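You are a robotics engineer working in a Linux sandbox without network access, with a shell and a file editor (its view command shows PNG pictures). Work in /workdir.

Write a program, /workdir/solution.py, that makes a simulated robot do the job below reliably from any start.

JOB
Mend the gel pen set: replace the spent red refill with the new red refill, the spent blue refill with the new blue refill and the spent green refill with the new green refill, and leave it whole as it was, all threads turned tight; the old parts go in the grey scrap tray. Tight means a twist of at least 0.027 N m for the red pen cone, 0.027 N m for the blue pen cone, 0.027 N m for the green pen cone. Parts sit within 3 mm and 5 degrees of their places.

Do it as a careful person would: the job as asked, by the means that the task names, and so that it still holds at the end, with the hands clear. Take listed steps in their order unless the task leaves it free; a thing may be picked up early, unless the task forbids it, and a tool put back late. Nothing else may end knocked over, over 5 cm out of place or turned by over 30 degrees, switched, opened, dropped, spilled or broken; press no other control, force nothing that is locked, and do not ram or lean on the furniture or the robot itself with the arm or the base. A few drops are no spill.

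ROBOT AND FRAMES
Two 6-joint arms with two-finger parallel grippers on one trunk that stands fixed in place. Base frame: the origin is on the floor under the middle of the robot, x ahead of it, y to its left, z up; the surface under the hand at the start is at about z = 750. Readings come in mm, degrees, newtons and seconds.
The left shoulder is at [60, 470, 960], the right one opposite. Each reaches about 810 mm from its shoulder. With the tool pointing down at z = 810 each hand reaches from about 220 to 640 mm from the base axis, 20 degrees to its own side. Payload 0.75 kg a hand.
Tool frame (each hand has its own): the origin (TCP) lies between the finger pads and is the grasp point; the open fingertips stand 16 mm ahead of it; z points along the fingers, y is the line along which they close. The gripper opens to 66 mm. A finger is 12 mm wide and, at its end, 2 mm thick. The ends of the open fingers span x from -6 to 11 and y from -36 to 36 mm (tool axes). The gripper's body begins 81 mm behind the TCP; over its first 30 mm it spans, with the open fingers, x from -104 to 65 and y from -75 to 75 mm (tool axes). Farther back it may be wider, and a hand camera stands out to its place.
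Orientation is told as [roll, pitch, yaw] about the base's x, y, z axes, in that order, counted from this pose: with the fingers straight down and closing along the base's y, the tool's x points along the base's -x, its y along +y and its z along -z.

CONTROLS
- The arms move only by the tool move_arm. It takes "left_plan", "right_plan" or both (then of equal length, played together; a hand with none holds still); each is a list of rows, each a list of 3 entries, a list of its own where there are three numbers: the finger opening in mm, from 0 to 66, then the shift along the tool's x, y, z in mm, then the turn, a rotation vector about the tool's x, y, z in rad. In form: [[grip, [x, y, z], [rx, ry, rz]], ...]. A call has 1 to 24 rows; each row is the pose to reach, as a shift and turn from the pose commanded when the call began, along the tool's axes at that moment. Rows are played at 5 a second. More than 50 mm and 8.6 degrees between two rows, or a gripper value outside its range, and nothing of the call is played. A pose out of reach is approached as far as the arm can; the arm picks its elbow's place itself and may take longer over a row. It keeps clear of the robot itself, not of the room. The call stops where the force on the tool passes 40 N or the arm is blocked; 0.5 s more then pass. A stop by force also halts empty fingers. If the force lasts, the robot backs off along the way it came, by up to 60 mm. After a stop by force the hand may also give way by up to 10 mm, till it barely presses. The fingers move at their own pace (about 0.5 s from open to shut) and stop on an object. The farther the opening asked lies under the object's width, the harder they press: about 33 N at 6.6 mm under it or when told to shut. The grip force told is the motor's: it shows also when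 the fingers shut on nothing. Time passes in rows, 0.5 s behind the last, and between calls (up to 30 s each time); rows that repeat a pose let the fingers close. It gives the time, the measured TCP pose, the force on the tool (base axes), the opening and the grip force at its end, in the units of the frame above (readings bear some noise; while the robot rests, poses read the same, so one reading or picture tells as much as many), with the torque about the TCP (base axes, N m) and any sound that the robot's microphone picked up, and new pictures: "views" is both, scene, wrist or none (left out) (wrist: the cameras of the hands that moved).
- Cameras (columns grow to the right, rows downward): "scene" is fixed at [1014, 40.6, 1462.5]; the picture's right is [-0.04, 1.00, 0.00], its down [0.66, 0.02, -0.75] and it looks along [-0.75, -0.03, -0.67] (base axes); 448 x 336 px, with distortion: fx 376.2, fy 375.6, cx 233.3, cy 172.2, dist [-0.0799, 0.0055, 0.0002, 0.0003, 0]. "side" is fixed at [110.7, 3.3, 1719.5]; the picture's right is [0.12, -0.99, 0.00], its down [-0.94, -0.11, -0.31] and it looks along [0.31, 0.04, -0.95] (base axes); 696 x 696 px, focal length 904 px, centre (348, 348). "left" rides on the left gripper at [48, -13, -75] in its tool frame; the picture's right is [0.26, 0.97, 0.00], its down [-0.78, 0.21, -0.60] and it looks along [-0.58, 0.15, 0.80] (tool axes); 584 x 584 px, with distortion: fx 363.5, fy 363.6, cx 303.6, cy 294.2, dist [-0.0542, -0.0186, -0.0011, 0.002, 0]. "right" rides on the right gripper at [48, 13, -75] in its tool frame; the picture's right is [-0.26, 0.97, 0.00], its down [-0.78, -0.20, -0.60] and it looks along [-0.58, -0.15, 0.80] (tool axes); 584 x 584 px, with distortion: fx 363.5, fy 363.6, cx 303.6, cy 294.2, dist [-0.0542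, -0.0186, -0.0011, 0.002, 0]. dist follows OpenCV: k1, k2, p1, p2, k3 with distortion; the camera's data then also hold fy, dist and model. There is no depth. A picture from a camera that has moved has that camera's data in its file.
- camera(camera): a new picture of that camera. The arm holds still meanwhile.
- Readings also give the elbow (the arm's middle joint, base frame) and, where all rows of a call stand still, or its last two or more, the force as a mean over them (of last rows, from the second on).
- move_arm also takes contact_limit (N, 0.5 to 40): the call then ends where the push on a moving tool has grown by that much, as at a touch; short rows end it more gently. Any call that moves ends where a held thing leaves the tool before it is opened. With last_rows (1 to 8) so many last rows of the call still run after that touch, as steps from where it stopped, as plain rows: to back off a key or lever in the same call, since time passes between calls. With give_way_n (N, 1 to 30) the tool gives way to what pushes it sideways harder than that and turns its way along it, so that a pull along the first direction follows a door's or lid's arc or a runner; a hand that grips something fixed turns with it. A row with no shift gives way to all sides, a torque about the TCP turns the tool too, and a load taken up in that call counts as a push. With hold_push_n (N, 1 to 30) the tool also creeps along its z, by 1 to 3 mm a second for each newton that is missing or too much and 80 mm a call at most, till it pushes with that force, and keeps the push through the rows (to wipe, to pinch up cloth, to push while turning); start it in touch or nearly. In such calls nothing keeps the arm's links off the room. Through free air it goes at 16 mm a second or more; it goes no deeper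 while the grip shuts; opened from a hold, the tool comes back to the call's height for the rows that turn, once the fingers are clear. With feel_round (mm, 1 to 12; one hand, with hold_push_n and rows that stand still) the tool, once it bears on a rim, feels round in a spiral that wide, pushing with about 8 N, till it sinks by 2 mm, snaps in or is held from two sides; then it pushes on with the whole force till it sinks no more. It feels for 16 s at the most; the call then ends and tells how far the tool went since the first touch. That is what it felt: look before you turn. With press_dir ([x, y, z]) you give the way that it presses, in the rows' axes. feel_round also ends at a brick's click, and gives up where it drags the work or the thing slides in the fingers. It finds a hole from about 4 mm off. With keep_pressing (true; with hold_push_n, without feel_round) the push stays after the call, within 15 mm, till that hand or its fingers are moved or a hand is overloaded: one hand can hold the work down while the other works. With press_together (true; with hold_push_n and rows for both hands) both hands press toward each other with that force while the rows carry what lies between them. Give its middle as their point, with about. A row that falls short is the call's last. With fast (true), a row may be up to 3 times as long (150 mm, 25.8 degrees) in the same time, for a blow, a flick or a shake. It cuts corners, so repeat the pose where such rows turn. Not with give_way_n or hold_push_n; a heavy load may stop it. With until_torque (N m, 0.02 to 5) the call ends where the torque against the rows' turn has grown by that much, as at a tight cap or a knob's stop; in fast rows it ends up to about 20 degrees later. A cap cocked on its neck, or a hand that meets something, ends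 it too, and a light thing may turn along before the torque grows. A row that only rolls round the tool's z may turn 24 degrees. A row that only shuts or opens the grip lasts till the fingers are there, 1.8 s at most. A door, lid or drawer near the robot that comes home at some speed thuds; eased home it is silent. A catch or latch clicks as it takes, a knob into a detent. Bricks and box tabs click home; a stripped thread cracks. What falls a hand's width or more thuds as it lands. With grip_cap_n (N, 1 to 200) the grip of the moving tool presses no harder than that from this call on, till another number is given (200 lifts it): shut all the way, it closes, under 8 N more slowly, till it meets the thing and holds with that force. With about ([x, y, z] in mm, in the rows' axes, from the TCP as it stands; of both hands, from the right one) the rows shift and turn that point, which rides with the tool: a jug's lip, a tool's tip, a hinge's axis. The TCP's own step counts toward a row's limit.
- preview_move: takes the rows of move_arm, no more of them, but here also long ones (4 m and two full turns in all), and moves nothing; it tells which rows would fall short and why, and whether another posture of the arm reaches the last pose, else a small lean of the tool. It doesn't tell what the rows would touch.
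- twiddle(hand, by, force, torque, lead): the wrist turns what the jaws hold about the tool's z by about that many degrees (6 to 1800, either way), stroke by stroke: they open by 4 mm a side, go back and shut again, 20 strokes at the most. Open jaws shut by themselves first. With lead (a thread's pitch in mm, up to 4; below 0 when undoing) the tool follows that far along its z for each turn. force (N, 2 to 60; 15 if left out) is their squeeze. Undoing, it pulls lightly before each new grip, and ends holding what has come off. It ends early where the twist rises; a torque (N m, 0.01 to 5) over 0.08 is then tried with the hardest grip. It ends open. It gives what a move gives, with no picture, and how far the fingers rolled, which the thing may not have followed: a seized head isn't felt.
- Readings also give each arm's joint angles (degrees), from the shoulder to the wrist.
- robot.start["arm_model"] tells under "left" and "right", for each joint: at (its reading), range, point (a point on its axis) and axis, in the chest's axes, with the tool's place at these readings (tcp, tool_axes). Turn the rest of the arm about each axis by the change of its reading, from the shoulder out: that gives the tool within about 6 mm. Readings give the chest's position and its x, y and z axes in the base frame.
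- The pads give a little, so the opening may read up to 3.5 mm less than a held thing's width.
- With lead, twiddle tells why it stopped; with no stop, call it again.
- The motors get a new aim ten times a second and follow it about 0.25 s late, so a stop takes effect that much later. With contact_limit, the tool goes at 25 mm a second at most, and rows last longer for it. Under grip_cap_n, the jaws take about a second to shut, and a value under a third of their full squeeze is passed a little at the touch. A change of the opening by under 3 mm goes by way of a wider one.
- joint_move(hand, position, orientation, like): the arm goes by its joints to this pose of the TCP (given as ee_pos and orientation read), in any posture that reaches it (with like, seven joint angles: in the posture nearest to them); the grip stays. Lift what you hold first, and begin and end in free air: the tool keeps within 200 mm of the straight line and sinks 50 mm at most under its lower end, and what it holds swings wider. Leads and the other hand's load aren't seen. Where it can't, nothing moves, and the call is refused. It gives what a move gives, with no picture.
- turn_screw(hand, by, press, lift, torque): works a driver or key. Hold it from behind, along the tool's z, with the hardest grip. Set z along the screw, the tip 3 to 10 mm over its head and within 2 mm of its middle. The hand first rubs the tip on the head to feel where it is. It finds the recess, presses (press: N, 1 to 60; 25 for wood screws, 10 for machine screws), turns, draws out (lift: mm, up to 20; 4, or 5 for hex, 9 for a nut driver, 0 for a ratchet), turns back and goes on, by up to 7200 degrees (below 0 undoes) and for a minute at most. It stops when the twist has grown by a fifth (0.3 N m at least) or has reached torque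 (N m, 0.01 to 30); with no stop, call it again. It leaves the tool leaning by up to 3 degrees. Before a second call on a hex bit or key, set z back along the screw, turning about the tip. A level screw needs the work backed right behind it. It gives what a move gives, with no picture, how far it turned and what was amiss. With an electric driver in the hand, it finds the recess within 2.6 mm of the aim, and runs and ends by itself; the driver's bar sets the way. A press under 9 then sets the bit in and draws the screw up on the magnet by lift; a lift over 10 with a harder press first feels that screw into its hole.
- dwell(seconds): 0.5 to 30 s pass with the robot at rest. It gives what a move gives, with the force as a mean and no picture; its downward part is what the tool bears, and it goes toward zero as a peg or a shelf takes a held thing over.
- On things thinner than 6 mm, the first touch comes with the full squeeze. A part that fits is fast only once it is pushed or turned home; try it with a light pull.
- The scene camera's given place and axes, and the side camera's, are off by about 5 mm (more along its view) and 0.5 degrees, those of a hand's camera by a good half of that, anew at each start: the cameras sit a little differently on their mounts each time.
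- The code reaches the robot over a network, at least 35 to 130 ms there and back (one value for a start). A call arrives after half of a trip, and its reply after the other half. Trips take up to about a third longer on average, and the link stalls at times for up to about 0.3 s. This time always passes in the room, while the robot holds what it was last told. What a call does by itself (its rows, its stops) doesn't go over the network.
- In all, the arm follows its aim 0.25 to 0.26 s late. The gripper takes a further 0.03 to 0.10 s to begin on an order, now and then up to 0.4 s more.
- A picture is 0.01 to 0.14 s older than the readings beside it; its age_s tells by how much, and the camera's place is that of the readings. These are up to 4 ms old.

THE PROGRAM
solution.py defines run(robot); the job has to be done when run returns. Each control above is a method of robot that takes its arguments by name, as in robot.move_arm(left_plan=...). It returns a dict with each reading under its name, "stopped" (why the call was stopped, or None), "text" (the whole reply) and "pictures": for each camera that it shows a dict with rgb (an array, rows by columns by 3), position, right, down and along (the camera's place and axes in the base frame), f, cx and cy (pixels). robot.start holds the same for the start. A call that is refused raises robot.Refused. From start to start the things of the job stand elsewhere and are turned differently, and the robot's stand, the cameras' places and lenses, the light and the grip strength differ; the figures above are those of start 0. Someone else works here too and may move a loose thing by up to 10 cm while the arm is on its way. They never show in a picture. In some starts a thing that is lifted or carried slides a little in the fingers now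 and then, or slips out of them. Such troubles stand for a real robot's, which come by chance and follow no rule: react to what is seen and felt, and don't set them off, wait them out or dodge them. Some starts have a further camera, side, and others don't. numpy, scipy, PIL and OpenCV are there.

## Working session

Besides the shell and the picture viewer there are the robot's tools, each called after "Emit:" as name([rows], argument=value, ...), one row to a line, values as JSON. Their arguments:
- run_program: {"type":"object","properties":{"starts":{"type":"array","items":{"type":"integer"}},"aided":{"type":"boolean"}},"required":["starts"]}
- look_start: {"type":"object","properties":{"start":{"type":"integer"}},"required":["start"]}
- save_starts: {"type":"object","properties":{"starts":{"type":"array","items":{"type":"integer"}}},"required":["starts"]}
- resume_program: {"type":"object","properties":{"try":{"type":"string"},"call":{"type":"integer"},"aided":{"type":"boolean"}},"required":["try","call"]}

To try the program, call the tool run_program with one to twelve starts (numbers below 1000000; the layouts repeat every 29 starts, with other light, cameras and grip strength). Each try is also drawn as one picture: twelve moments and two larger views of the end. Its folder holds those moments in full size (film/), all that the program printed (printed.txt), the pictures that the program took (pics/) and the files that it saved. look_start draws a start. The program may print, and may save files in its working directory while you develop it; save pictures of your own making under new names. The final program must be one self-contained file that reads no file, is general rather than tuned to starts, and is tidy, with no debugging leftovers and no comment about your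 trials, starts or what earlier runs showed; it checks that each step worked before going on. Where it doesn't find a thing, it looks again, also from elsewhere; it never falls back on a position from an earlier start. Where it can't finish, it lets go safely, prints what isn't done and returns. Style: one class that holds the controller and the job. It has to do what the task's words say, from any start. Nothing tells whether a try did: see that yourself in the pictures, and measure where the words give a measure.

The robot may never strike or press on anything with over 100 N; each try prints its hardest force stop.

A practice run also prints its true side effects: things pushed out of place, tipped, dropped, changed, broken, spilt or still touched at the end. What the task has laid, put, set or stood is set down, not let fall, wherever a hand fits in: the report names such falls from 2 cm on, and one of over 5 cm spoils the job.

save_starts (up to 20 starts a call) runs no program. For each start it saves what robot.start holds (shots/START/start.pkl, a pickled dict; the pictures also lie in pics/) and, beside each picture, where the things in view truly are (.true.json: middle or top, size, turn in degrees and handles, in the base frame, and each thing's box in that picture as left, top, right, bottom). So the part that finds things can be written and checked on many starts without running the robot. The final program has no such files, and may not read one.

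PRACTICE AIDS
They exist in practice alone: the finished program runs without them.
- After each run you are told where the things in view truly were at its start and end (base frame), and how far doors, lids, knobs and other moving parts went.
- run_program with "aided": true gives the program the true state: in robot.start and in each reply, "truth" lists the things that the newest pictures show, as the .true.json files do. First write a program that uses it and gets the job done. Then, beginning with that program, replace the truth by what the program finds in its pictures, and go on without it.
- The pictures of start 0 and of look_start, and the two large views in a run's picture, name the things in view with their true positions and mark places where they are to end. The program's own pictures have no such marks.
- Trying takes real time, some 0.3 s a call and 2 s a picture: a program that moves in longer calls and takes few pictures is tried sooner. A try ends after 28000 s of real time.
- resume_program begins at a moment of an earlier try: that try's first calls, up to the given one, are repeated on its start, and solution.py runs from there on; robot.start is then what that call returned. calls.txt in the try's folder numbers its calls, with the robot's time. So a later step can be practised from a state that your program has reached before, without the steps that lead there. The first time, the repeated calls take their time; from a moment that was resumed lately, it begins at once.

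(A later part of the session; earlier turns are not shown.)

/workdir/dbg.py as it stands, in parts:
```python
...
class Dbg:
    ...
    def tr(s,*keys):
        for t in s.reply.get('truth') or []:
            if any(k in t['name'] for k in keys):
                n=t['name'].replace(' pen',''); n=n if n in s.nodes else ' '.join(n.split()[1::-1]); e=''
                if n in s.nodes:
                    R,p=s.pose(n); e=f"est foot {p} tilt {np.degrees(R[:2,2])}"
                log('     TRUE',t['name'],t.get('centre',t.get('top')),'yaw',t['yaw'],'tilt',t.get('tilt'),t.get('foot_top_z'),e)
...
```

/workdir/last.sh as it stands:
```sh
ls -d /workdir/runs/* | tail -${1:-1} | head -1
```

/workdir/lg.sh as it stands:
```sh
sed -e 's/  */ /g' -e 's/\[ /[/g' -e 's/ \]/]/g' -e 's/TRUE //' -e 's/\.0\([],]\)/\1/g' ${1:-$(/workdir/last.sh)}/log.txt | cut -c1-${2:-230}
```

```bash
cd /workdir; ./lg.sh "" 200 | sed -e 's/est foot/E/' -e 's/red pen //' | tail -n +8 | head -170
```

```text
 fit003 ['right'] stand 36/41, red barrel 17/34, red cap 9/24, blue barrel 11/18
 barrel [460, 0, 827] yaw -90.0 tilt 0 [767, 888] E [460.02 0.01 767.] tilt [0.23 0.07]
 cap [460, -1, 897] yaw -90.0 tilt 0 [878, 915] E [460.46 0.14 878.] tilt [0.23 0.07]
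 9 move r t 15.2 p [453.7 -1.8 851.1] lag [0.2 0.4 -0.5 0.4 0.2 -0.1] F [-4.9 -7.5 4.2] Tz -0.06 w 26.1 0.0 
 fit004 ['right'] stand 24/28, red barrel 16/34, red cap 6/24, blue barrel 0/2
 barrel [460, 0, 827] yaw -90.0 tilt 0 [767, 888] E [460.02 0.01 767.] tilt [0.25 0.06]
 cap [460, -1, 897] yaw -90.0 tilt 0 [878, 915] E [460.5 0.13 878.] tilt [0.25 0.06]
 11 nudge r t 16.2 p [454.9 -3.4 850.5] lag [0.1 0.2 -0.2 -0.2 0.2 0.3] F [-3.6 -5.4 3.2] Tz 0.14 w 26.1 0.0 
 12 nudge r t 16.9 p [455. -3.5 850.4] lag [0.2 0.2 -0.2 -0.3 0.2 0.2] F [-4. -6. 3.3] Tz -0.05 w 26.1 0.0 
 13 nudge r t 17.7 p [454.8 -3. 850.2] lag [0.2 0.2 -0.2 -0.3 0.2 0.3] F [-3.6 -4.4 3.] Tz -0.21 w 26.1 0.2 
 miss 0.31
 14 grip r t 18.6 p [454.7 -2. 850.8] lag [0.2 0.2 -0.2 0.1 0.3 0.1] F [-2.6 -2.6 1.9] Tz -0.16 w 9.8 27.5 
 15 move r t 20.2 p [454.9 -1.8 899.5] lag [0. -1.3 0.5 -0.4 -0.3 0.3] F [4.4 7.7 -6.6] Tz -0.08 w 9.8 27.5 
 16 move r t 21.3 p [376.2 2.9 901.9] lag [0. -1.2 0.9 -0.2 0.6 0.6] F [3.5 8.9 -6.5] Tz 0.2 w 9.8 28.1 
 17 move r t 22.9 p [322.1 65.7 856.1] lag [-0.1 0.6 -0.5 -0.4 0.3 0.6] F [-2.6 -6.6 4.4] Tz 0.0 w 9.8 28.2 
 fit005 ['right'] red barrel 19/21
 barrel [326, 71, 833] yaw -71.0 tilt 0 [772, 893] E [326.15 70.13 771.73] tilt [-0.44 -0.38]
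 19 move r t 24.6 p [326.9 67.6 842.9] lag [-0.2 0.9 -0.3 -0.2 0.5 0.7] F [-3.7 -6. 7.7] Tz 0.01 w 9.8 28.1 
MARK work call 19
 20 move l t 26.3 p [328.6 74.4 944.2] lag [-0.2 1.3 -1.4 0.1 0.4 -0.3] F [-5. 7.3 -1.6] Tz -0.02 w 66.1 0.1 
 fit006 ['left', 'right'] red barrel 26/52, red cap 23/37, left 59/68
 barrel [331, 73, 820] yaw -71.0 tilt 2 [759, 880] E [330.26 72.66 757.54] tilt [0.78 0.16]
 cap [333, 73, 889] yaw -71.0 tilt 2 [870, 908] E [331.76 72.97 868.53] tilt [0.78 0.16]
 23 move l t 27.8 p [335. 75. 934.5] lag [-0.1 0.9 -0.1 -0.3 -0.1 0.2] F [1.6 -0.1 2.6] Tz 0.02 w 21.2 0.1 
 fit007 ['left'] red barrel 8/30, red cap 22/24
 barrel [332, 73, 820] yaw -71.0 tilt 2 [759, 880] E [330.12 72.58 757.11] tilt [0.82 0.27]
 cap [333, 73, 889] yaw -71.0 tilt 2 [870, 908] E [331.71 73.11 868.09] tilt [0.82 0.27]
 25 move l t 28.8 p [331.3 72.6 903.8] lag [-0.1 0.7 0.1 -0.3 -0.1 0.2] F [0.5 0.3 3.1] Tz 0.01 w 21.2 0.0 
 26 nudge l t 29.5 p [331.9 75. 902.] lag [-0.1 0.5 0.1 -0.2 0.2 0.] F [-1.1 2.3 1.] Tz 0.03 w 21.2 0.0 
 miss 0.52
 fit008 ['left'] red barrel 9/30, red cap 15/24
 barrel [332, 73, 820] yaw -71.0 tilt 2 [759, 880] E [330.35 72.53 756.7] tilt [0.87 0.22]
 cap [334, 73, 889] yaw -71.0 tilt 2 [870, 908] E [332.03 72.96 867.69] tilt [0.87 0.22]
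 28 nudge l t 30.4 p [331.8 75.6 900.2] lag [-0.1 0.4 0. -0.3 -0.1 0.] F [-3.3 5.9 -0.5] Tz -0.01 w 21.2 0.1 
 29 nudge l t 31.1 p [331.2 75. 899.5] lag [-0.1 0.2 0.1 -0.2 -0.5 -0.] F [-5.3 8.2 -0.8] Tz 0.04 w 21.2 0.0 
 30 nudge l t 31.9 p [333.3 73.4 899.2] lag [-0.1 0.2 0.1 -0. 0. -0.] F [0.5 -0.8 2.1] Tz 0.03 w 21.2 0.0 
 31 nudge l t 32.6 p [332.2 74.7 899.1] lag [-0.1 0.2 0.1 -0.2 0.1 0.1] F [-1. -0.3 0.4] Tz -0.03 w 21.2 0.1 
 miss 0.4
 32 grip l t 33.5 p [331.8 75. 899.1] lag [-0.1 0.2 0.1 -0.1 0. -0.] F [2.9 -3.2 2.5] Tz 0.0 w 11.2 28.2 
 fit009 ['left', 'right'] red barrel 29/49, red cap 15/28
 barrel [332, 73, 820] yaw -70.0 tilt 2 [759, 880] E [330.36 72.79 756.65] tilt [0.87 0.27]
 cap [333, 73, 889] yaw -70.0 tilt 1 [870, 908] E [332.3 73.21 868.03] tilt [-0.05 0.29]
 35 move l t 35.8 p [332.5 75.6 938.4] lag [-0.2 -0.8 -0.9 -0.1 0.6 0.4] F [1.4 -1.1 -6.] Tz 0.0 w 11.2 27.8 {'heard': 'pop'}
 fit010 ['left', 'right'] red barrel 36/51, red cap 15/29, red cone 27/51
 barrel [332, 74, 820] yaw -70.0 tilt 2 [759, 880] E [329.93 72.79 756.13] tilt [0.9 0.4]
 cone [333, 75, 882] yaw -70.0 tilt 2 [872, 892] E [331.71 73.58 869.12] tilt [0.9 0.4]
 cap [333, 74, 928] yaw -70.0 tilt 1 [910, 947] E [331.61 73.25 907.78] tilt [0.24 0.21]
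 38 move l t 38.8 p [287.4 224.2 811.3] lag [0.1 0.6 0.7 0.1 -0.5 -0.] F [0.7 -1.3 2.2] Tz 0.05 w 11.2 28.2 
 fit011 ['left'] red cap 15/24
 cap [289, 222, 800] yaw -69.0 tilt 1 [781, 818] E [287.53 222.59 780.18] tilt [-0.06 0.04]
 40 move l t 40.8 p [285.2 225.9 788.9] lag [0.1 1.3 0.5 0.2 -0.7 0.4] F [-2.9 2.2 17.9] Tz -0.02 w 11.2 27.5 
 fit012 ['left'] red cap 15/24
 cap [287, 224, 777] yaw -69.0 tilt 0 [759, 796] E [285.44 224.17 757.82] tilt [-0.16 0.2]
 42 grip l t 43.0 p [285.4 226. 788.9] lag [0.2 1.3 0.5 -0.1 -0.8 0.6] F [-0.4 1. -0.3] Tz 0.03 w 22.0 0.2 
 43 move l t 44.0 p [284.4 226. 829.8] lag [0.1 -0.7 -0.4 0. 0.4 0.4] F [-0.2 0.9 -4.3] Tz -0.03 w 22.0 0.0 
 fit013 ['left'] red cap 24/24
 cap [287, 224, 777] yaw -69.0 tilt 0 [759, 796] E [285.47 224.2 757.82] tilt [0. 0.]
 45 move l t 45.4 p [283.4 228.6 932.7] lag [0.1 -0.5 -1.1 0.2 0.9 0.3] F [1.5 0.2 -4.3] Tz 0.0 w 22.0 0.0 
 46 move r t 46.8 p [328. 67. 840.1] lag [0.1 0.6 0. -0.6 0.4 1.] F [-1.7 -7. 6.4] Tz 0.1 w 9.8 27.6 
MARK uncapped call 46
 47 move l t 48.5 p [329.2 67.8 929.1] lag [0.2 0.2 0.3 -0.3 -0.5 0.2] F [-5.5 7.6 -0.9] Tz -0.02 w 22.0 0.1 
 48 move l t 49.2 p [332.8 70.9 918.2] lag [0.3 -1.8 1.6 -0.1 -1. 0.2] F [7.7 -10.5 -0.9] Tz -0.01 w 22.0 0.0 
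 fit014 ['left'] red barrel 17/29, red cone 23/33
 barrel [332, 72, 820] yaw -70.0 tilt 1 [759, 880] E [331.65 72.27 755.58] tilt [-0.29 -0.14]
 cone [332, 73, 882] yaw -70.0 tilt 1 [872, 892] E [331.09 72. 868.58] tilt [-0.29 -0.14]
 50 move l t 50.3 p [330.8 74.1 893.3] lag [0.3 0.6 0.9 -0.3 -0.8 0.2] F [0.6 -1.6 2.8] Tz -0.02 w 22.0 0.0 
 51 move l t 51.4 p [331.1 74.7 888.2] lag [0.2 0.4 0.8 -0.1 -0.6 0.3] F [-0.9 0.7 2.6] Tz 0.01 w 22.0 0.0 
 miss 1.25
 fit015 ['left'] red barrel 18/29, red cone 18/33
 barrel [332, 73, 820] yaw -70.0 tilt 1 [759, 880] E [331.29 72.95 755.87] tilt [-0.27 -0.13]
 cone [332, 73, 882] yaw -70.0 tilt 1 [872, 892] E [330.75 72.69 868.86] tilt [-0.27 -0.13]
 53 nudge l t 52.3 p [331. 75.1 886.3] lag [0.2 0.3 0.7 -0.3 -0.6 0.3] F [-1.9 1.5 1.6] Tz -0.06 w 22.0 0.0 
 54 nudge l t 53.0 p [330.5 73.9 886.2] lag [0.2 0.3 0.6 -0.1 -0.5 0.1] F [1.2 -2.6 3.2] Tz -0.03 w 22.0 0.0 
 miss 0.4
 fit016 ['left', 'right'] red barrel 34/50, red cone 15/51
 barrel [332, 73, 820] yaw -70.0 tilt 1 [759, 880] E [331.09 73.03 755.83] tilt [-0.27 -0.09]
 cone [332, 74, 882] yaw -70.0 tilt 1 [872, 892] E [330.56 72.86 868.83] tilt [-0.27 -0.09]
MARK atcone call 56
 57 roll l t 56.8 p [329.1 73.8 882.2] lag [0.1 -0.1 0.5 0. -0.3 0.3] F [1.1 -2. 0.6] Tz 0.03 w 17.3 0.1 
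 59 roll l t 60.6 p [331.7 74.6 881.6] lag [-0. -0.2 0.6 -0. -0.1 -0.6] F [4.7 -5.8 4.1] Tz -0.03 w 10.2 15.5 
 fit017 ['left', 'right'] red barrel 22/37, red cone 18/36
 barrel [332, 74, 819] yaw -57.0 tilt 1 [759, 880] E [330.52 74.18 755.27] tilt [0.05 -0.51]
 cone [333, 74, 882] yaw -57.0 tilt 1 [872, 892] E [330.63 73.18 868.14] tilt [0.46 -0.32]
 62 roll l t 64.9 p [329.2 75.1 880.2] lag [-0. -0.2 0.3 -0.1 -0.2 0.6] F [4.6 -4.8 0.8] Tz -0.02 w 17.0 0.1 
 64 roll l t 69.0 p [330.9 75.1 879.5] lag [-0.1 -0.4 0.4 0. -0.2 -0.8] F [2.1 -4.1 0.8] Tz -0.1 w 10.3 14.3 
 fit018 ['left', 'right'] red barrel 17/38, red cone 20/36
 barrel [331, 74, 820] yaw -56.0 tilt 2 [759, 880] E [330.32 74.9 755.32] tilt [0. -0.56]
 cone [333, 74, 882] yaw -56.0 tilt 2 [872, 892] E [330.35 73.82 868.24] tilt [0.43 -0.12]
 67 roll l t 72.9 p [329.6 74. 880.7] lag [0. -0.4 0.6 -0.2 -0.4 0.5] F [2.1 -3.4 0.2] Tz -0.03 w 17.4 0.2 
 69 roll l t 76.9 p [329.9 74.1 880.5] lag [0.1 -0.4 0.5 0. -0.2 -0.5] F [4.9 -7.3 4.5] Tz -0.06 w 10.4 13.6 
 fit019 ['left', 'right'] red barrel 17/37, red cone 17/36
 barrel [331, 75, 820] yaw -56.0 tilt 2 [759, 880] E [329.72 75.28 755.03] tilt [-0.08 -0.49]
 cone [332, 75, 882] yaw -56.0 tilt 2 [872, 892] E [329.52 74.33 868.04] tilt [0.17 0.26]
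 72 grip l t 77.8 p [330.1 73.7 881.] lag [0.1 -0.4 0.5 0. -0.2 -0.3] F [4.2 -7.2 3.2] Tz -0.07 w 10.2 13.3 
MARK stroked call 72
 73 move l t 79.4 p [326.5 78.6 892.2] lag [0.2 -2.2 -1.3 -0.1 0.5 0.1] F [3.2 -6. -15.3] Tz 0.02 w 9.4 10.0 
 fit020 ['left', 'right'] red barrel 24/42, red cone 14/39
 barrel [327, 79, 826] yaw -56.0 tilt 1 [766, 887] E [326.91 80.16 762.01] tilt [-0.92 -0.94]
 cone [328, 79, 889] yaw -56.0 tilt 1 [879, 898] E [325.23 77.41 876.63] tilt [0.78 -1.86]
 76 move l t 81.0 p [297.9 153. 893.4] lag [0. 0. 0. 0. 0. 0.] F [-5. 6.1 -0.1] Tz 0.04 w 0.2 22.4 stopped in row 5 (left hand): the held thing left the tool; the commanded pose is now the measured on
 fit021 ['left'] 
 cone [336, 87, 885] yaw -53.0 tilt 16 [874, 896] E [297.65 151.39 878.86] tilt [-0.02 -0.08]
 79 move l t 87.7 p [284.8 181.9 773.7] lag [0. 0. 0. 0. 0. 0.] F [0.6 -0.1 3.6] Tz -0.04 w 0.2 21.4 stopped in row 3 (left hand): the force on the tool passed its limit at 53 N (the readings are from
 fit022 ['left'] 
 cone [336, 87, 885] yaw -53.0 tilt 16 [874, 896] E [284.44 180.28 759.16] tilt [0.44 -0.32]
 81 grip l t 88.7 p [282.5 180.6 774.2] lag [0.4 0.1 -0.1 0.1 -0.1 0.1] F [-0.6 -1.7 2.] Tz 0.07 w 21.6 0.1 {'stops so far': '1, the hardest at 53 N'}
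 82 move l t 89.7 p [282.4 185.3 803.7] lag [-0. -0.6 -0.7 0.1 0.2 -0.1] F [-0.4 0. -5.1] Tz 0.02 w 22.0 0.1 {'stops so far': '1, the hardest at 53 N'}
 fit023 ['left'] red cone 0/33
 cone [336, 87, 885] yaw -54.0 tilt 16 [874, 896] E [284.44 180.28 759.16] tilt [0. 0.]
 84 move l t 91.3 p [284.1 179.6 930.8] lag [-0.1 -0.4 -0.9 0. 0.2 0.1] F [1.4 -0.9 -5.1] Tz 0.0 w 22.0 0.1 {'stops so far': '1, the hardest at 53 N'}
MARK unconed call 84
 85 move l t 92.6 p [327.6 78.2 913.3] lag [-0.1 0.6 -1. -0.2 0.5 -0.2] F [-5.6 7.5 -0.7] Tz -0.03 w 22.0 0.1 {'stops so far': '1, the hardest at 53 N'}
 fit024 ['left', 'right'] red barrel 7/51
 barrel [326, 73, 825] yaw -54.0 tilt 16 [765, 885] E [329.02 78.84 759.67] tilt [-0.66 -0.74]
 88 move l t 96.5 p [299.4 91.9 908.4] lag [-0.1 -1.1 0.2 -0.2 -0.4 0.2] F [7.9 -9.2 -1.6] Tz 0.03 w 65.9 0.0 {'stops so far': '1, the hardest at 53 N'}
 fit025 ['left'] red barrel 5/27, left 44/68
 barrel [326, 73, 825] yaw -54.0 tilt 16 [765, 885] E [329. 78.97 759.72] tilt [-0.67 -0.73]
MARK seen call 89
 90 move l t 98.5 p [301.6 248.6 1000.6] lag [-0.1 -0.9 0.2 0.2 0.7 -0.2] F [6.3 -5.1 -0.1] Tz 0.01 w 65.9 0.1 {'stops so far': '1, the hardest at 53 N'}
 91 move r t 99.5 p [327.4 79.3 904.7] lag [-0.2 -1.3 2. -0.4 0.1 1.2] F [4. 8.3 -7.1] Tz -0.03 w 9.8 27.7 {'stops so far': '1, the hardest at 53 N'}
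 92 move r t 101.6 p [456.1 -4.1 899.2] lag [-0.1 0.9 0.3 -0.4 0.4 0.7] F [-4.3 -7. 4.] Tz 0.07 w 9.8 27.6 {'stops so far': '1, the hardest at 53 N'}
 93 swing l t 104.7 p [423.4 114.1 935.9] lag [-0.1 0.1 -0.4 -0.1 -0.4 0.4] F [-5.9 4.3 0.6] Tz -0.07 w 65.9 0.1 {'stops so far': '1, the hardest at 53 N'}
 fit026 ['left', 'right'] stand 31/44, red barrel 6/44, blue cap 18/18, green cap 9/10, left 58/68
 barrel [458, -6, 880] yaw -73.0 tilt 16 [820, 940] E [464.13 2.14 817.52] tilt [-0.29 -0.79]
 cap [291, 224, 777] yaw -70.0 tilt 0 [759, 796] E [285.55 224.53 757.9] tilt [0. 0.]
 96 nudge r t 105.7 p [457.9 -2.2 896.8] lag [0. 0.7 1.1 -0.3 -0.1 0.5] F [-1.1 -1.8 1.5] Tz -0.1 w 9.8 28.3 {'stops so far': '1, the hardest at 53 N'}
 97 nudge r t 106.4 p [457.6 -2.7 895.4] lag [-0. 0.7 1.2 -0.2 -0.3 0.4] F [0.8 0.8 1.9] Tz -0.05 w 9.8 27.5 {'stops so far': '1, the hardest at 53 N'}
 98 nudge r t 107.3 p [457.4 -3.2 894.2] lag [-0. 0.7 1.1 -0.2 -0.2 0.2] F [0.4 1.2 0.2] Tz -0.09 w 9.8 28.0 {'stops so far': '1, the hardest at 53 N'}
 99 nudge r t 108.0 p [457.2 -3.6 893.8] lag [-0.1 0.7 1.1 -0.3 0.4 0.4] F [1.2 0.3 2.2] Tz 0.17 w 9.8 27.7 {'stops so far': '1, the hardest at 53 N'}
100 nudge r t 108.8 p [457.2 -3.9 894.1] lag [-0.1 0.7 1. -0.7 0.4 0.9] F [0.8 0.4 1.1] Tz 0.17 w 9.8 27.6 {'stops so far': '1, the hardest at 53 N'}
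101 nudge r t 109.7 p [456.9 -3. 895.8] lag [-0.1 0.6 0.9 0. 0.1 0.] F [2.2 2.8 0.] Tz 0.09 w 9.8 27.6 {'stops so far': '1, the hardest at 53 N'}
102 nudge r t 110.4 p [456.9 -3.4 895.3] lag [-0.2 0.6 1. -0. 0.1 0.1] F [0.4 1.3 0.6] Tz -0.03 w 9.8 28.9 {'stops so far': '1, the hardest at 53 N'}
103 nudge r t 111.2 p [456.9 -4.9 895.4] lag [-0.2 0.7 0.8 -0.3 0.1 0.] F [0.2 -1.3 1.8] Tz 0.19 w 9.8 27.5 {'stops so far': '1, the hardest at 53 N'}
 miss 0.68
 fit027 ['left'] stand 32/44, red barrel 4/23, blue cap 24/24, green cap 10/10, left 55/68
 barrel [455, -9, 874] yaw -74.0 tilt 17 [814, 934] E [459.74 -0.53 811.06] tilt [1.54 -1.06]
 cap [291, 224, 777] yaw -70.0 tilt 0 [759, 796] E [285.55 224.54 757.89] tilt [0. 0.]
105 move r t 112.7 p [457.3 -5.8 884.] lag [-0.2 1. 0.3 -0.9 0.3 1.1] F [-4.9 -6.3 4.3] Tz 0.08 w 9.8 28.0 {'stops so far': '1, the hardest at 53 N'}
 fit028 ['left'] stand 31/44, red barrel 4/23, blue cap 24/24, green cap 10/10, left 53/68
 barrel [455, -10, 863] yaw -75.0 tilt 17 [803, 923] E [460.03 -1.39 799.84] tilt [1.47 -1.22]
 cap [291, 224, 777] yaw -70.0 tilt 0 [759, 796] E [285.54 224.54 757.89] tilt [0. 0.]
107 move r t 114.4 p [465.8 -1.6 879.2] lag [0.2 2.5 1.6 -0.5 -0.6 1.6] F [2. -2.6 15.1] Tz -0.02 w 9.8 27.9 {'stops so far': '1, the hardest at 53 N'}
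 fit029 ['left'] stand 38/38, red barrel 3/23, blue cap 24/24, green cap 10/10, left 49/68
 barrel [461, -6, 860] yaw -75.0 tilt 24 [803, 918] E [472.49 6.2 795.87] tilt [-1.11 -3.44]
 cap [291, 224, 777] yaw -70.0 tilt 0 [759, 796] E [285.53 224.54 757.9] tilt [0. 0.]
109 grip r t 115.5 p [457.3 -0.2 858.2] lag [-0.5 0.9 1.1 -0.5 -0.1 0.7] F [0.2 0.6 1.7] Tz -0.1 w 25.6 0.1 {'stops so far': '1, the hardest at 53 N'}
 fit030 ['left', 'right'] stand 45/56, red barrel 0/56, blue barrel 17/24, blue cap 24/24, green cap 10/10, left 44/68
 barrel [553, -20, 764] yaw 142.0 tilt 89 [756, 772] E [460. 0. 767.] tilt [-0. -0.]
 cap [291, 224, 777] yaw -70.0 tilt 0 [759, 796] E [285.52 224.51 757.88] tilt [0. 0.]
MARK back call 111
```

```bash
cd /workdir; ls; wc -l *.py; cat core.py
```

```text
__pycache__
core.py
crop.py
dbg.py
dev.py
fing.py
geo.py
job.py
kin.py
last.sh
lg.sh
m.png
m2.png
m_scene.png
m_side.png
mont.py
pics
plot.py
q.py
rect.py
runs
shots
solution.py
start0
t.py
tab.py
vis.py
  434 core.py
   14 crop.py
   51 dbg.py
   47 dev.py
   43 fing.py
   15 geo.py
  117 job.py
   22 kin.py
   12 mont.py
   12 plot.py
   27 q.py
   20 rect.py
   34 solution.py
   25 t.py
   10 tab.py
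   59 vis.py
  942 total
import cv2
import numpy as np
from scipy.spatial import ConvexHull
from scipy.spatial.transform import Rotation

COLOURS = ("red", "blue", "green")
CHANNEL = {"red": 0, "green": 1, "blue": 2}
HANDS = ("left", "right")
EX, EY, EZ = np.eye(3)
DOWN = np.diag([-1.0, 1.0, -1.0])
SHOULDER = {"left": np.array([60.0, 470.0, 960.0]), "right": np.array([60.0, -470.0, 960.0])}
UPPER_ARM, FOREARM, WRIST = np.array([59.55, 0.0, 300.0]), 300.0, 199.7
LAG_UP = np.radians([0.18, 0.28, 0.42, 0.2, 0.1, 0.15])
LAG_DOWN = np.radians([0.15, 1.15, 0.25, 0.2, 0.35, 0.25])
READING_SIGN = {"left": np.array([-1, 1, 1, -1, 1, -1]), "right": np.ones(6)}
FINGER = ConvexHull([[x, y, z] for z, xs, ys in ((16.5, (-1.5, 9), (0, 2.5)), (1.8, (-6.3, 12.5), (1.2, 9.5)), (-14, (-12, 15), (2.6, 17)),
                                               (-62, (-22, 20), (7, 40))) for x in xs for y in ys]).equations
HOLE = {"red": 70.0, "blue": 0.0, "green": -70.0}


def turn(vector):
    return Rotation.from_rotvec(vector).as_matrix()


def turn_of(matrix):
    return Rotation.from_matrix(matrix).as_rotvec()


def unit(v):
    return v / np.linalg.norm(v)


def skew(v):
    return np.array([[0, -v[2], v[1]], [v[2], 0, -v[0]], [-v[1], v[0], 0.0]])


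def tool_axes(azimuth, tilt=0.0, roll=0.0):
    """Tool axes leaning by tilt from straight down toward azimuth, then rolled about the tool (degrees)."""
    return turn(EZ * np.radians(azimuth)) @ turn(-EY * np.radians(tilt)) @ DOWN @ turn(EZ * np.radians(roll))


def forward(hand, q):
    """Tool axes, tool place, and the joints' twists (velocity at the origin, spin) for joint angles q."""
    R, p, twists = np.eye(3), SHOULDER[hand], []
    for angle, axis, link in zip(q, (EZ, EY, EY, EZ, EY, EZ), (0 * EZ, UPPER_ARM, FOREARM * EZ, 0 * EZ, 0 * EZ, WRIST * EZ)):
        w = R @ axis
        twists.append(np.r_[skew(p) @ w, w])
        k = skew(axis)
        R = R @ (np.eye(3) + np.sin(angle) * k + (1 - np.cos(angle)) * k @ k)
        p = p + R @ link
    return R, p, np.array(twists).T


def inverse(hand, R, p, near):
    """Joint angles nearest to near for a tool pose; the arm is stretched toward a pose that is too far."""
    w = p - R[:, 2] * WRIST - SHOULDER[hand]
    upper, offset = np.linalg.norm(UPPER_ARM), np.arctan2(UPPER_ARM[0], UPPER_ARM[2])
    bend = np.arccos(np.clip((w @ w - upper ** 2 - FOREARM ** 2) / (2 * upper * FOREARM), -1, 1))
    lean = np.arctan2(np.hypot(w[0], w[1]), w[2]) - np.arctan2(FOREARM * np.sin(bend), upper + FOREARM * np.cos(bend))
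    arm = [np.arctan2(w[1], w[0]), lean - offset, bend + offset]
    M = (turn(EZ * arm[0]) @ turn(EY * (lean + bend))).T @ R
    options = []
    for s in (1, -1):
        q = np.r_[arm, np.arctan2(s * M[1, 2], s * M[0, 2]), s * np.arccos(np.clip(M[2, 2], -1, 1)), np.arctan2(s * M[2, 1], -s * M[2, 0])]
        options.append(near + (q - near + np.pi) % (2 * np.pi) - np.pi)
    return min(options, key=lambda q: np.abs(q - near).sum())


def posture(hand, R, p):
    """Joint angles for a tool pose with the wrist bent the usual way."""
    q = inverse(hand, R, p, np.zeros(6))
    q = q if q[4] > 0 else q * [1, 1, 1, 1, -1, 1] + [0, 0, 0, np.pi, 0, np.pi]
    return (q + np.pi) % (2 * np.pi) - np.pi


def azimuth_of(v):
    return np.degrees(np.arctan2(v[1], v[0]))


def tint(rgb, colour):
    k = CHANNEL[colour]
    return (rgb[..., k] - np.maximum(rgb[..., (k + 1) % 3], rgb[..., (k + 2) % 3])) / (rgb.max(-1) + 8.0)


def pixels(view, X):
    z = np.maximum(X[:, 2], 1e-3)
    x, y = X[:, 0] / z, X[:, 1] / z
    k1, k2, p1, p2, k3 = view["dist"]
    r2 = np.minimum(x * x + y * y, 2.0)
    k = 1 + k1 * r2 + k2 * r2 ** 2 + k3 * r2 ** 3
    return np.c_[x * k + 2 * p1 * x * y + p2 * (r2 + 2 * x * x), y * k + p1 * (r2 + 2 * y * y) + 2 * p2 * x * y] * view["f"] + view["c"]


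def rays(view, u):
    K = np.array([[view["f"][0], 0, view["c"][0]], [0, view["f"][1], view["c"][1]], [0, 0, 1]])
    n = cv2.undistortPointsIter(np.array(u, float).reshape(-1, 1, 2), K, view["dist"], None, None, (3, 30, 1e-7)).reshape(-1, 2)
    return np.c_[n, np.ones(len(n))]


def sample(image, u):
    return cv2.remap(image, u[..., 0].astype(np.float32), u[..., 1].astype(np.float32), cv2.INTER_LINEAR, borderMode=cv2.BORDER_REPLICATE)


def sides(eye, z0, r0, z1, r1, n):
    """Outline samples (point, tangent, outward) on both sides of a cone frustum about z, as seen from eye."""
    slope = (r1 - r0) / (z1 - z0)
    c = (r0 + slope * (eye[2] - z0)) / max(np.hypot(eye[0], eye[1]), 1e-6)
    if abs(c) > 0.9:
        return np.zeros((0, 9))
    k, rows = (np.arange(n) + 0.5) / n, []
    for a in np.arctan2(eye[1], eye[0]) + np.arccos(c) * np.array([1, -1]):
        e = np.array([np.cos(a), np.sin(a), 0])
        rows.append(np.c_[np.outer(r0 + (r1 - r0) * k, e) + np.outer(z0 + (z1 - z0) * k, EZ), np.tile(e * slope + EZ, (n, 1)), np.tile(e, (n, 1))])
    return np.vstack(rows)


def rim(eye, z, r, out, n, free=False):
    """Outline samples on the circle that ends a coloured stretch; out is +1 at its top, -1 at its foot, 0 for a flat ring."""
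    half, k = np.arccos(min(r / max(np.hypot(eye[0], eye[1]), 1e-6), 1.0)), np.linspace(-1, 1, n)
    if out == 0:
        a = k * np.pi * (1 - 1 / n)
    elif free and (eye[2] - z) * out > 0:
        a = np.pi + k * (np.pi - half) * 0.8
    else:
        a = k * half * 0.7
    a = a + np.arctan2(eye[1], eye[0])
    e = np.c_[np.cos(a), np.sin(a), 0 * a]
    return np.c_[e * r + z * EZ, -e[:, 1], e[:, 0], 0 * a, e if out == 0 else np.tile(out * EZ, (n, 1))]


def finger_outline(opening):
    rows = []
    for side in (1, -1):
        mirror, base = np.array([1.0, side, 1.0]), EY * opening / 2
        for a, b, out, n in (([6.8, 0, 15.9], [1.0, 0, 15.9], -EY, 8), ([-1.9, 0.3, 13.0], [-11.4, 2.85, -14.0], -EY, 14),
                             ([9.3, 3.75, 13.7], [11.7, 8.8, 1.8], EX + 0.3 * EZ, 12)):
            a, b = (a + base) * mirror, (b + base) * mirror
            rows.append(np.c_[np.linspace(a, b, n), np.tile(unit(b - a), (n, 1)), np.tile(out * mirror, (n, 1))])
    return np.vstack(rows)


def find_edges(view, u, normal, colour, reach):
    """Offsets along the normals (pixels) of the nearest edges that lead out of a colour (None: out of black)."""
    span = int(np.ceil(reach.max()))
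    s = np.arange(-span - 3, span + 3.01, 0.5)
    line, along = u[:, None] + s[None, :, None] * normal[:, None], np.c_[-normal[:, 1], normal[:, 0]][:, None]
    rgb = sum(sample(view["rgb"], line + k * along) for k in (-1, 0, 1)) / 3
    if colour is None:
        level = -np.log(rgb.max(-1) + 15) / 2
        step = level[:, 4:-8] - level[:, 8:-4]
    else:
        level = tint(rgb, colour)
        step = (level[:, 4:-8] - level[:, 8:-4]) * (level[:, 2:-10] > {"red": 0.5, "green": 0.22, "blue": 0.3}[colour])
    away = np.abs(s[6:-6]) / reach[:, None]
    step = step * (away <= 1)
    k, i = (step * (1 - 0.4 * away)).argmax(1), np.arange(len(u))
    window = rgb[i[:, None], k[:, None] + np.arange(13)]
    inside, outside = window[:, :2].mean(1), window[:, -2:].mean(1)
    if colour is None:
        window, telling = window - inside[:, None], outside - inside
    else:
        inside = inside / np.linalg.norm(inside, axis=1)[:, None].clip(1e-6)
        telling = outside - inside * (inside * outside).sum(1)[:, None]
    contrast = (telling ** 2).sum(1)
    share = np.clip((window * telling[:, None]).sum(2) / contrast[:, None].clip(1e-6), 0, 1)
    offset = s[k + 6] + 3 - 0.5 * (share[:, 1:-1].sum(1) + 0.5 * (share[:, 0] + share[:, -1]))
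    return offset, (step[i, k] > 0.12) & (contrast > 12 ** 2)


class Core:
    def __init__(self, robot):
        self.robot = robot
        self.nodes, self.cov = {}, np.zeros((0, 0))
        self.arm = {}
        for h in HANDS:
            self.arm[h] = dict(q=np.zeros(6), grip=66.0, bias=np.zeros(6))
            self.add(h, None, None, None, np.radians([0.5, 0.5, 0.7, 1.5, 1.5, 3.0]))
        self.read(robot.start)
        for h in HANDS:
            self.arm[h]["aim"] = self.arm[h]["q"].copy()
        for name, picture in robot.start["pictures"].items():
            U, _, Vt = np.linalg.svd(np.array([picture["right"], picture["down"], picture["along"]], float).T)
            R, p = U @ Vt, np.array(picture["position"], float)
            if name in HANDS:
                Rh, ph = self.pose(name)
                self.add(name + " camera", name, Rh.T @ R, Rh.T @ (p - ph), self.spread(3.0, 0.3))
            else:
                self.add(name + " camera", None, R, p, self.spread(6.0, 0.5))

    # estimate
    @staticmethod
    def spread(mm, degrees):
        return np.r_[np.broadcast_to(mm, 3), np.radians(np.broadcast_to(degrees, 3))]

    def add(self, name, parent, R, p, sigma):
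        if name not in self.nodes:
            n = len(self.cov)
            self.nodes[name] = dict(at=slice(n, n + 6), dq=np.zeros(6))
            self.cov = np.pad(self.cov, (0, 6))
        node = self.nodes[name]
        node.update(parent=parent, R=R, p=p)
        self.cov[node["at"], :] = self.cov[:, node["at"]] = 0
        self.loosen(name, sigma)

    def loosen(self, name, sigma):
        at = self.nodes[name]["at"]
        self.cov[at, at] += np.diag(np.square(sigma))

    def attach(self, name, parent, sigma):
        R, p = self.relative(name, parent)
        self.add(name, parent, R, p, sigma)

    def locate(self, name):
        """Axes, place and state-to-twist matrix of a node. Its errors are shifts and turns along its own axes."""
        if name is None:
            return np.eye(3), np.zeros(3), np.zeros((6, len(self.cov)))
        node = self.nodes[name]
        R, p, J = self.locate(node["parent"])
        if name in HANDS:
            R, p, J[:, node["at"]] = forward(name, self.arm[name]["q"] + node["dq"])
        else:
            R, p = R @ node["R"], p + R @ node["p"]
            J[:, node["at"]] = np.block([[R, skew(p) @ R], [0 * R, R]])
        return R, p, J

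    def pose(self, name):
        return self.locate(name)[:2]

    def point(self, name, z):
        R, p = self.pose(name)
        return p + R[:, 2] * z

    def relative(self, name, frame):
        (R, p), (Rf, pf) = self.pose(name), self.pose(frame)
        return Rf.T @ R, Rf.T @ (p - pf)

    def shift_state(self, prior, x):
        for name, old in prior.items():
            node, d = self.nodes[name], x[old["at"]]
            if name in HANDS:
                node["dq"] = old["dq"] + d
            else:
                node["R"], node["p"] = old["R"] @ turn(d[3:]), old["p"] + old["R"] @ d[:3]

    def outline(self, name, eye):
        """(colour, samples) of the outline of a node, in its own frame, for a camera at eye."""
        if name in HANDS:
            return [(None, finger_outline(self.arm[name]["width"]))]
        if name == "stand":
            return [(c, rim(eye - y * EY, 0, 12.8, 0, 28) + np.r_[y * EY, np.zeros(6)]) for c, y in HOLE.items()]
        colour, kind = name.split()
        if kind == "barrel":
            rows = [sides(eye, 80.6, 5.37, 110.7, 5.37, 10), rim(eye, 80.6, 5.37, -1, 7), rim(eye, 110.7, 5.37, 1, 7)]
        elif kind == "cap":
            rows = [sides(eye, 31, 5.7, 36, 5.7, 4), rim(eye, 31, 5.7, -1, 7), rim(eye, 37, 5.2, 1, 9, True)]
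        elif kind == "cone":
            rows = [sides(eye, 0.5, 4.8, 7, 4.8, 5), sides(eye, 9, 4.45, 18.5, 1.9, 7), rim(eye, 0, 4.8, -1, 9)]
        return [(colour, np.vstack(rows))]

    def hidden(self, eye, points):
        """Which points lie behind a finger as seen from eye."""
        behind = np.zeros(len(points), bool)
        for hand in HANDS:
            R, p = self.pose(hand)
            for side in (1, -1):
                axes = R * [1, side, 1]
                start = FINGER[:, :3] @ ((eye - p) @ axes - EY * self.arm[hand]["width"] / 2) + FINGER[:, 3] - 0.3
                rate = (points - eye) @ axes @ FINGER[:, :3].T + 1e-9
                behind |= np.where(rate < 0, -start / rate, 0).max(1) < np.where(rate > 0, -start / rate, 1).min(1).clip(max=1)
        return behind

    def measure(self, view, name, cov, limit):
        """Compare one node's outline with a picture: state rows, offsets in pixels, and which were found."""
        (Rc, pc, Jc), (R, p, J) = self.locate(view["camera"]), self.locate(name)
        out = []
        for colour, samples in self.outline(name, R.T @ (pc - p)):
            world = samples[:, :3] @ R.T + p
            X, M = (world - pc) @ Rc, R.T @ Rc
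            u = pixels(view, X)
            keep = (X[:, 2] > 20) & (np.abs(X[:, :2]).max(1) < 1.1 * X[:, 2]) & (u > 4).all(1) & (u < np.array(view["rgb"].shape[1::-1]) - 5).all(1)
            if colour:
                keep &= ~self.hidden(pc, world)
            if not keep.any():
                continue
            world, X, u, samples = world[keep], X[keep], u[keep], samples[keep]
            along, outward = (pixels(view, X + 0.05 * samples[:, k:k + 3] @ M) - u for k in (3, 6))
            normal = np.c_[along[:, 1], -along[:, 0]]
            normal *= (np.sign((normal * outward).sum(1)) / np.linalg.norm(normal, axis=1).clip(1e-9))[:, None]
            g = np.stack([((pixels(view, X + 0.01 * e) - u) * normal).sum(1) * 100 for e in Rc], 1)
            rows = np.c_[g, np.cross(world, g)] @ (J - Jc)
            reach = np.clip(3 * np.sqrt(((rows @ cov) * rows).sum(1).clip(0)), 2.5, limit)
            offset, found = find_edges(view, u, normal, colour, reach)
            out.append((rows, offset, found, u))
        if not out:
            return np.zeros((0, len(cov))), np.zeros(0), np.zeros(0, bool), np.zeros((0, 2))
        return [np.concatenate(part) for part in zip(*out)]

    def fit(self, sights):
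        """Refine the estimate from (view, names) pairs; tell for each name how many outline samples agree."""
        prior, x, n = {name: dict(node) for name, node in self.nodes.items()}, np.zeros(len(self.cov)), len(self.cov)
        for limit in (30, 20, 12, 7, 4, 2.5, 2.5):
            seen = [(view, name, self.measure(view, name, self.cov, limit)) for view, names in sights for name in names]
            rows = np.vstack([m[0][m[2]] for _, _, m in seen])
            offsets = np.concatenate([m[1][m[2]] for _, _, m in seen]) + rows @ x
            for scale in np.array([1, 0.5, 0.3, 0.2, 0.2]) * limit:
                weight = 1 / (1 + ((offsets - rows @ x) / scale) ** 2) ** 2 / max(0.8, limit / 6) ** 2
                gain = np.linalg.solve(np.eye(n) + self.cov @ (rows.T * weight) @ rows, self.cov)
                x = gain @ (rows.T @ (weight * offsets))
            self.shift_state(prior, x)
        self.cov = (gain + gain.T) / 2
        self.seen = seen
        agree = {}
        for _, name, (_, offset, found, _) in seen:
            agree[name] = agree.get(name, 0) + int((found & (np.abs(offset) < 1.0)).sum())
        return agree

    def view(self, camera, reply=None):
        picture = (reply or self.read(self.robot.camera(camera=camera)))["pictures"][camera]
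        return dict(camera=camera + " camera", rgb=np.asarray(picture["rgb"], np.float32), dist=np.array(picture.get("dist", [0] * 5), float),
                    f=np.array([picture["f"], picture.get("fy", picture["f"])]), c=np.array([picture["cx"], picture["cy"]]))

    # arms
    def read(self, reply):
        self.reply = reply
        for h in HANDS:
            if h + "_ee_pos" in reply:
                arm = self.arm[h]
                R = Rotation.from_euler("xyz", reply[h + "_orientation"], degrees=True).as_matrix() @ DOWN
                joints = np.radians(reply[h + "_joint angles"])[[0, 1, 3, 4, 5, 6]] * READING_SIGN[h]
                q = inverse(h, R, np.array(reply[h + "_ee_pos"], float), joints)
                moved = np.abs(q - arm["q"]).max() if arm["q"].any() else 0.0
                self.loosen(h, np.radians([0.3, 0.3, 0.4, 0.7, 0.7, 0.7]) * np.sqrt(min(0.01 + moved, 1.0)))
                arm.update(q=q, width=reply[h + "_width"], force=np.array(reply[h + "_force"]))
        return reply

    def play(self, hand, aims, grip=None, **options):
        """Command joint angles, a row each, with one opening for all rows or one for each."""
        arm = self.arm[hand]
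        grips = np.broadcast_to(arm["grip"] if grip is None else grip, len(aims))
        for k in range(0, len(aims), 24):
            R0, p0, _ = forward(hand, arm["aim"])
            rows = []
            for arm["aim"], arm["grip"] in zip(aims[k:k + 24], grips[k:]):
                R, p, _ = forward(hand, arm["aim"])
                rows.append([float(arm["grip"]), (R0.T @ (p - p0)).tolist(), turn_of(R0.T @ R).tolist()])
            self.read(self.robot.move_arm(**{hand + "_plan": rows}, **options))
            if self.reply["stopped"]:
                arm["aim"] = arm["q"].copy()
                break
        return self.reply

    def grip(self, hand, opening, **options):
        self.play(hand, [self.arm[hand]["aim"]], opening, **options)
        return self.arm[hand]["width"]

    def follow(self, hand, path, learn=True, **options):
        """Lead the joints along a path of true angles, commanding ahead of each by its friction."""
        arm = self.arm[hand]
        aims, last, lag, moved = [], arm["q"], arm["aim"] - arm["q"], np.zeros(6, bool)
        for q in np.array(path) - self.nodes[hand]["dq"]:
            going = np.abs(q - last) > np.radians(0.04)
            lag = np.where(going, np.where(q > last, LAG_UP, -LAG_DOWN) + arm["bias"], lag)
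            last, moved = np.where(going, q, last), moved | going
            aims.append(last + lag)
        self.play(hand, self.spaced(hand, aims), **options)
        if learn:
            arm["bias"] = np.clip(arm["bias"] + 0.6 * (last - arm["q"]) * moved, -0.02, 0.02)

    def spaced(self, hand, aims):
        """The aims, with rows put in where one would step too far."""
        out, last = [], self.arm[hand]["aim"]
        for q in aims:
            (R0, p0, _), (R, p, _) = forward(hand, last), forward(hand, q)
            n = int(max(np.linalg.norm(p - p0) / 44, np.degrees(np.linalg.norm(turn_of(R0.T @ R))) / 7.6)) + 1
            out += list(np.linspace(last, q, n + 1)[1:])
            last = q
        return out

    def joints(self, hand):
        return self.arm[hand]["q"] + self.nodes[hand]["dq"]

    def line(self, hand, q, R, p, step=25.0):
        """Joint angles that lead the tool from the posture q straight to a pose."""
        R0, p0, _ = forward(hand, q)
        spin, path = turn_of(R @ R0.T), [q]
        n = int(max(np.linalg.norm(p - p0) / step, np.degrees(np.linalg.norm(spin)) / 6)) + 1
        for k in np.arange(1, n + 1) / n:
            path.append(inverse(hand, turn(spin * k) @ R0, p0 + (p - p0) * k, path[-1]))
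        return path[1:]

    def move(self, hand, R, *places, step=30.0, **options):
        path = [self.joints(hand)]
        for p in places:
            path += self.line(hand, path[-1], R, p, step)
        self.follow(hand, path[1:], **options)

    def swing(self, hand, R, p, **options):
        """Change the posture by turning the wrist joints evenly while the tool point goes straight."""
        q0, goal = self.joints(hand), posture(hand, R, p)
        p0, path = forward(hand, q0)[1], []
        n = int(max(np.linalg.norm(p - p0) / 35, np.degrees(np.abs(goal - q0).max()) / 6)) + 1
        for k in np.arange(1, n + 1) / n:
            q = q0 + (goal - q0) * k
            for _ in range(4):
                _, at, twists = forward(hand, q)
                J = (twists[:3] - skew(at) @ twists[3:])[:, :3]
                q[:3] += J.T @ np.linalg.solve(J @ J.T + 400 * np.eye(3), p0 + (p - p0) * k - at)
            path.append(q)
        self.follow(hand, path, **options)

    def nudge(self, hand, local, goal, axes, tolerance, tries=8):
        """Bring a point that rides with the tool to goal along the given axes, with the joints that stick least."""
        arm = self.arm[hand]
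        for attempt in range(tries + 1):
            R, p, twists = forward(hand, self.joints(hand))
            at = p + R @ local
            miss = axes @ (goal - at)
            if np.linalg.norm(miss) < tolerance or attempt == tries:
                return np.linalg.norm(miss)
            J, ease = axes @ (twists[:3] - skew(at) @ twists[3:]), np.array([0.15, 0.0, 0.15, 1.0, 1.0, 1.0]) ** 2
            step = 0.8 * ease * (J.T @ np.linalg.solve((J * ease) @ J.T + 100 * np.eye(len(J)), miss))
            lag, way = arm["aim"] - arm["q"], np.sign(step) * (np.abs(step) > np.radians(0.03))
            edge = 0.6 * np.where(way > 0, LAG_UP, -LAG_DOWN) + arm["bias"]
            self.play(hand, [arm["aim"] + step + np.where(way * (edge - lag) > 0, edge - lag, 0)])

    def settle(self, hand, R, local, goal, across=0.6, height=1.5):
        """Lower a point that rides with the tool to goal, coming down anew until its height is right; then centre it."""
        p = goal - R @ local
        for attempt in range(5):
            self.move(hand, R, *([p + 9 * EZ] if attempt or self.pose(hand)[1][2] < p[2] + 5 else []), p + 4 * EZ, p)
            Rn, pn = self.pose(hand)
            if abs((pn + Rn @ local - goal)[2]) < height:
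                break
        return self.nudge(hand, local, goal, np.eye(3)[:2], across)
```

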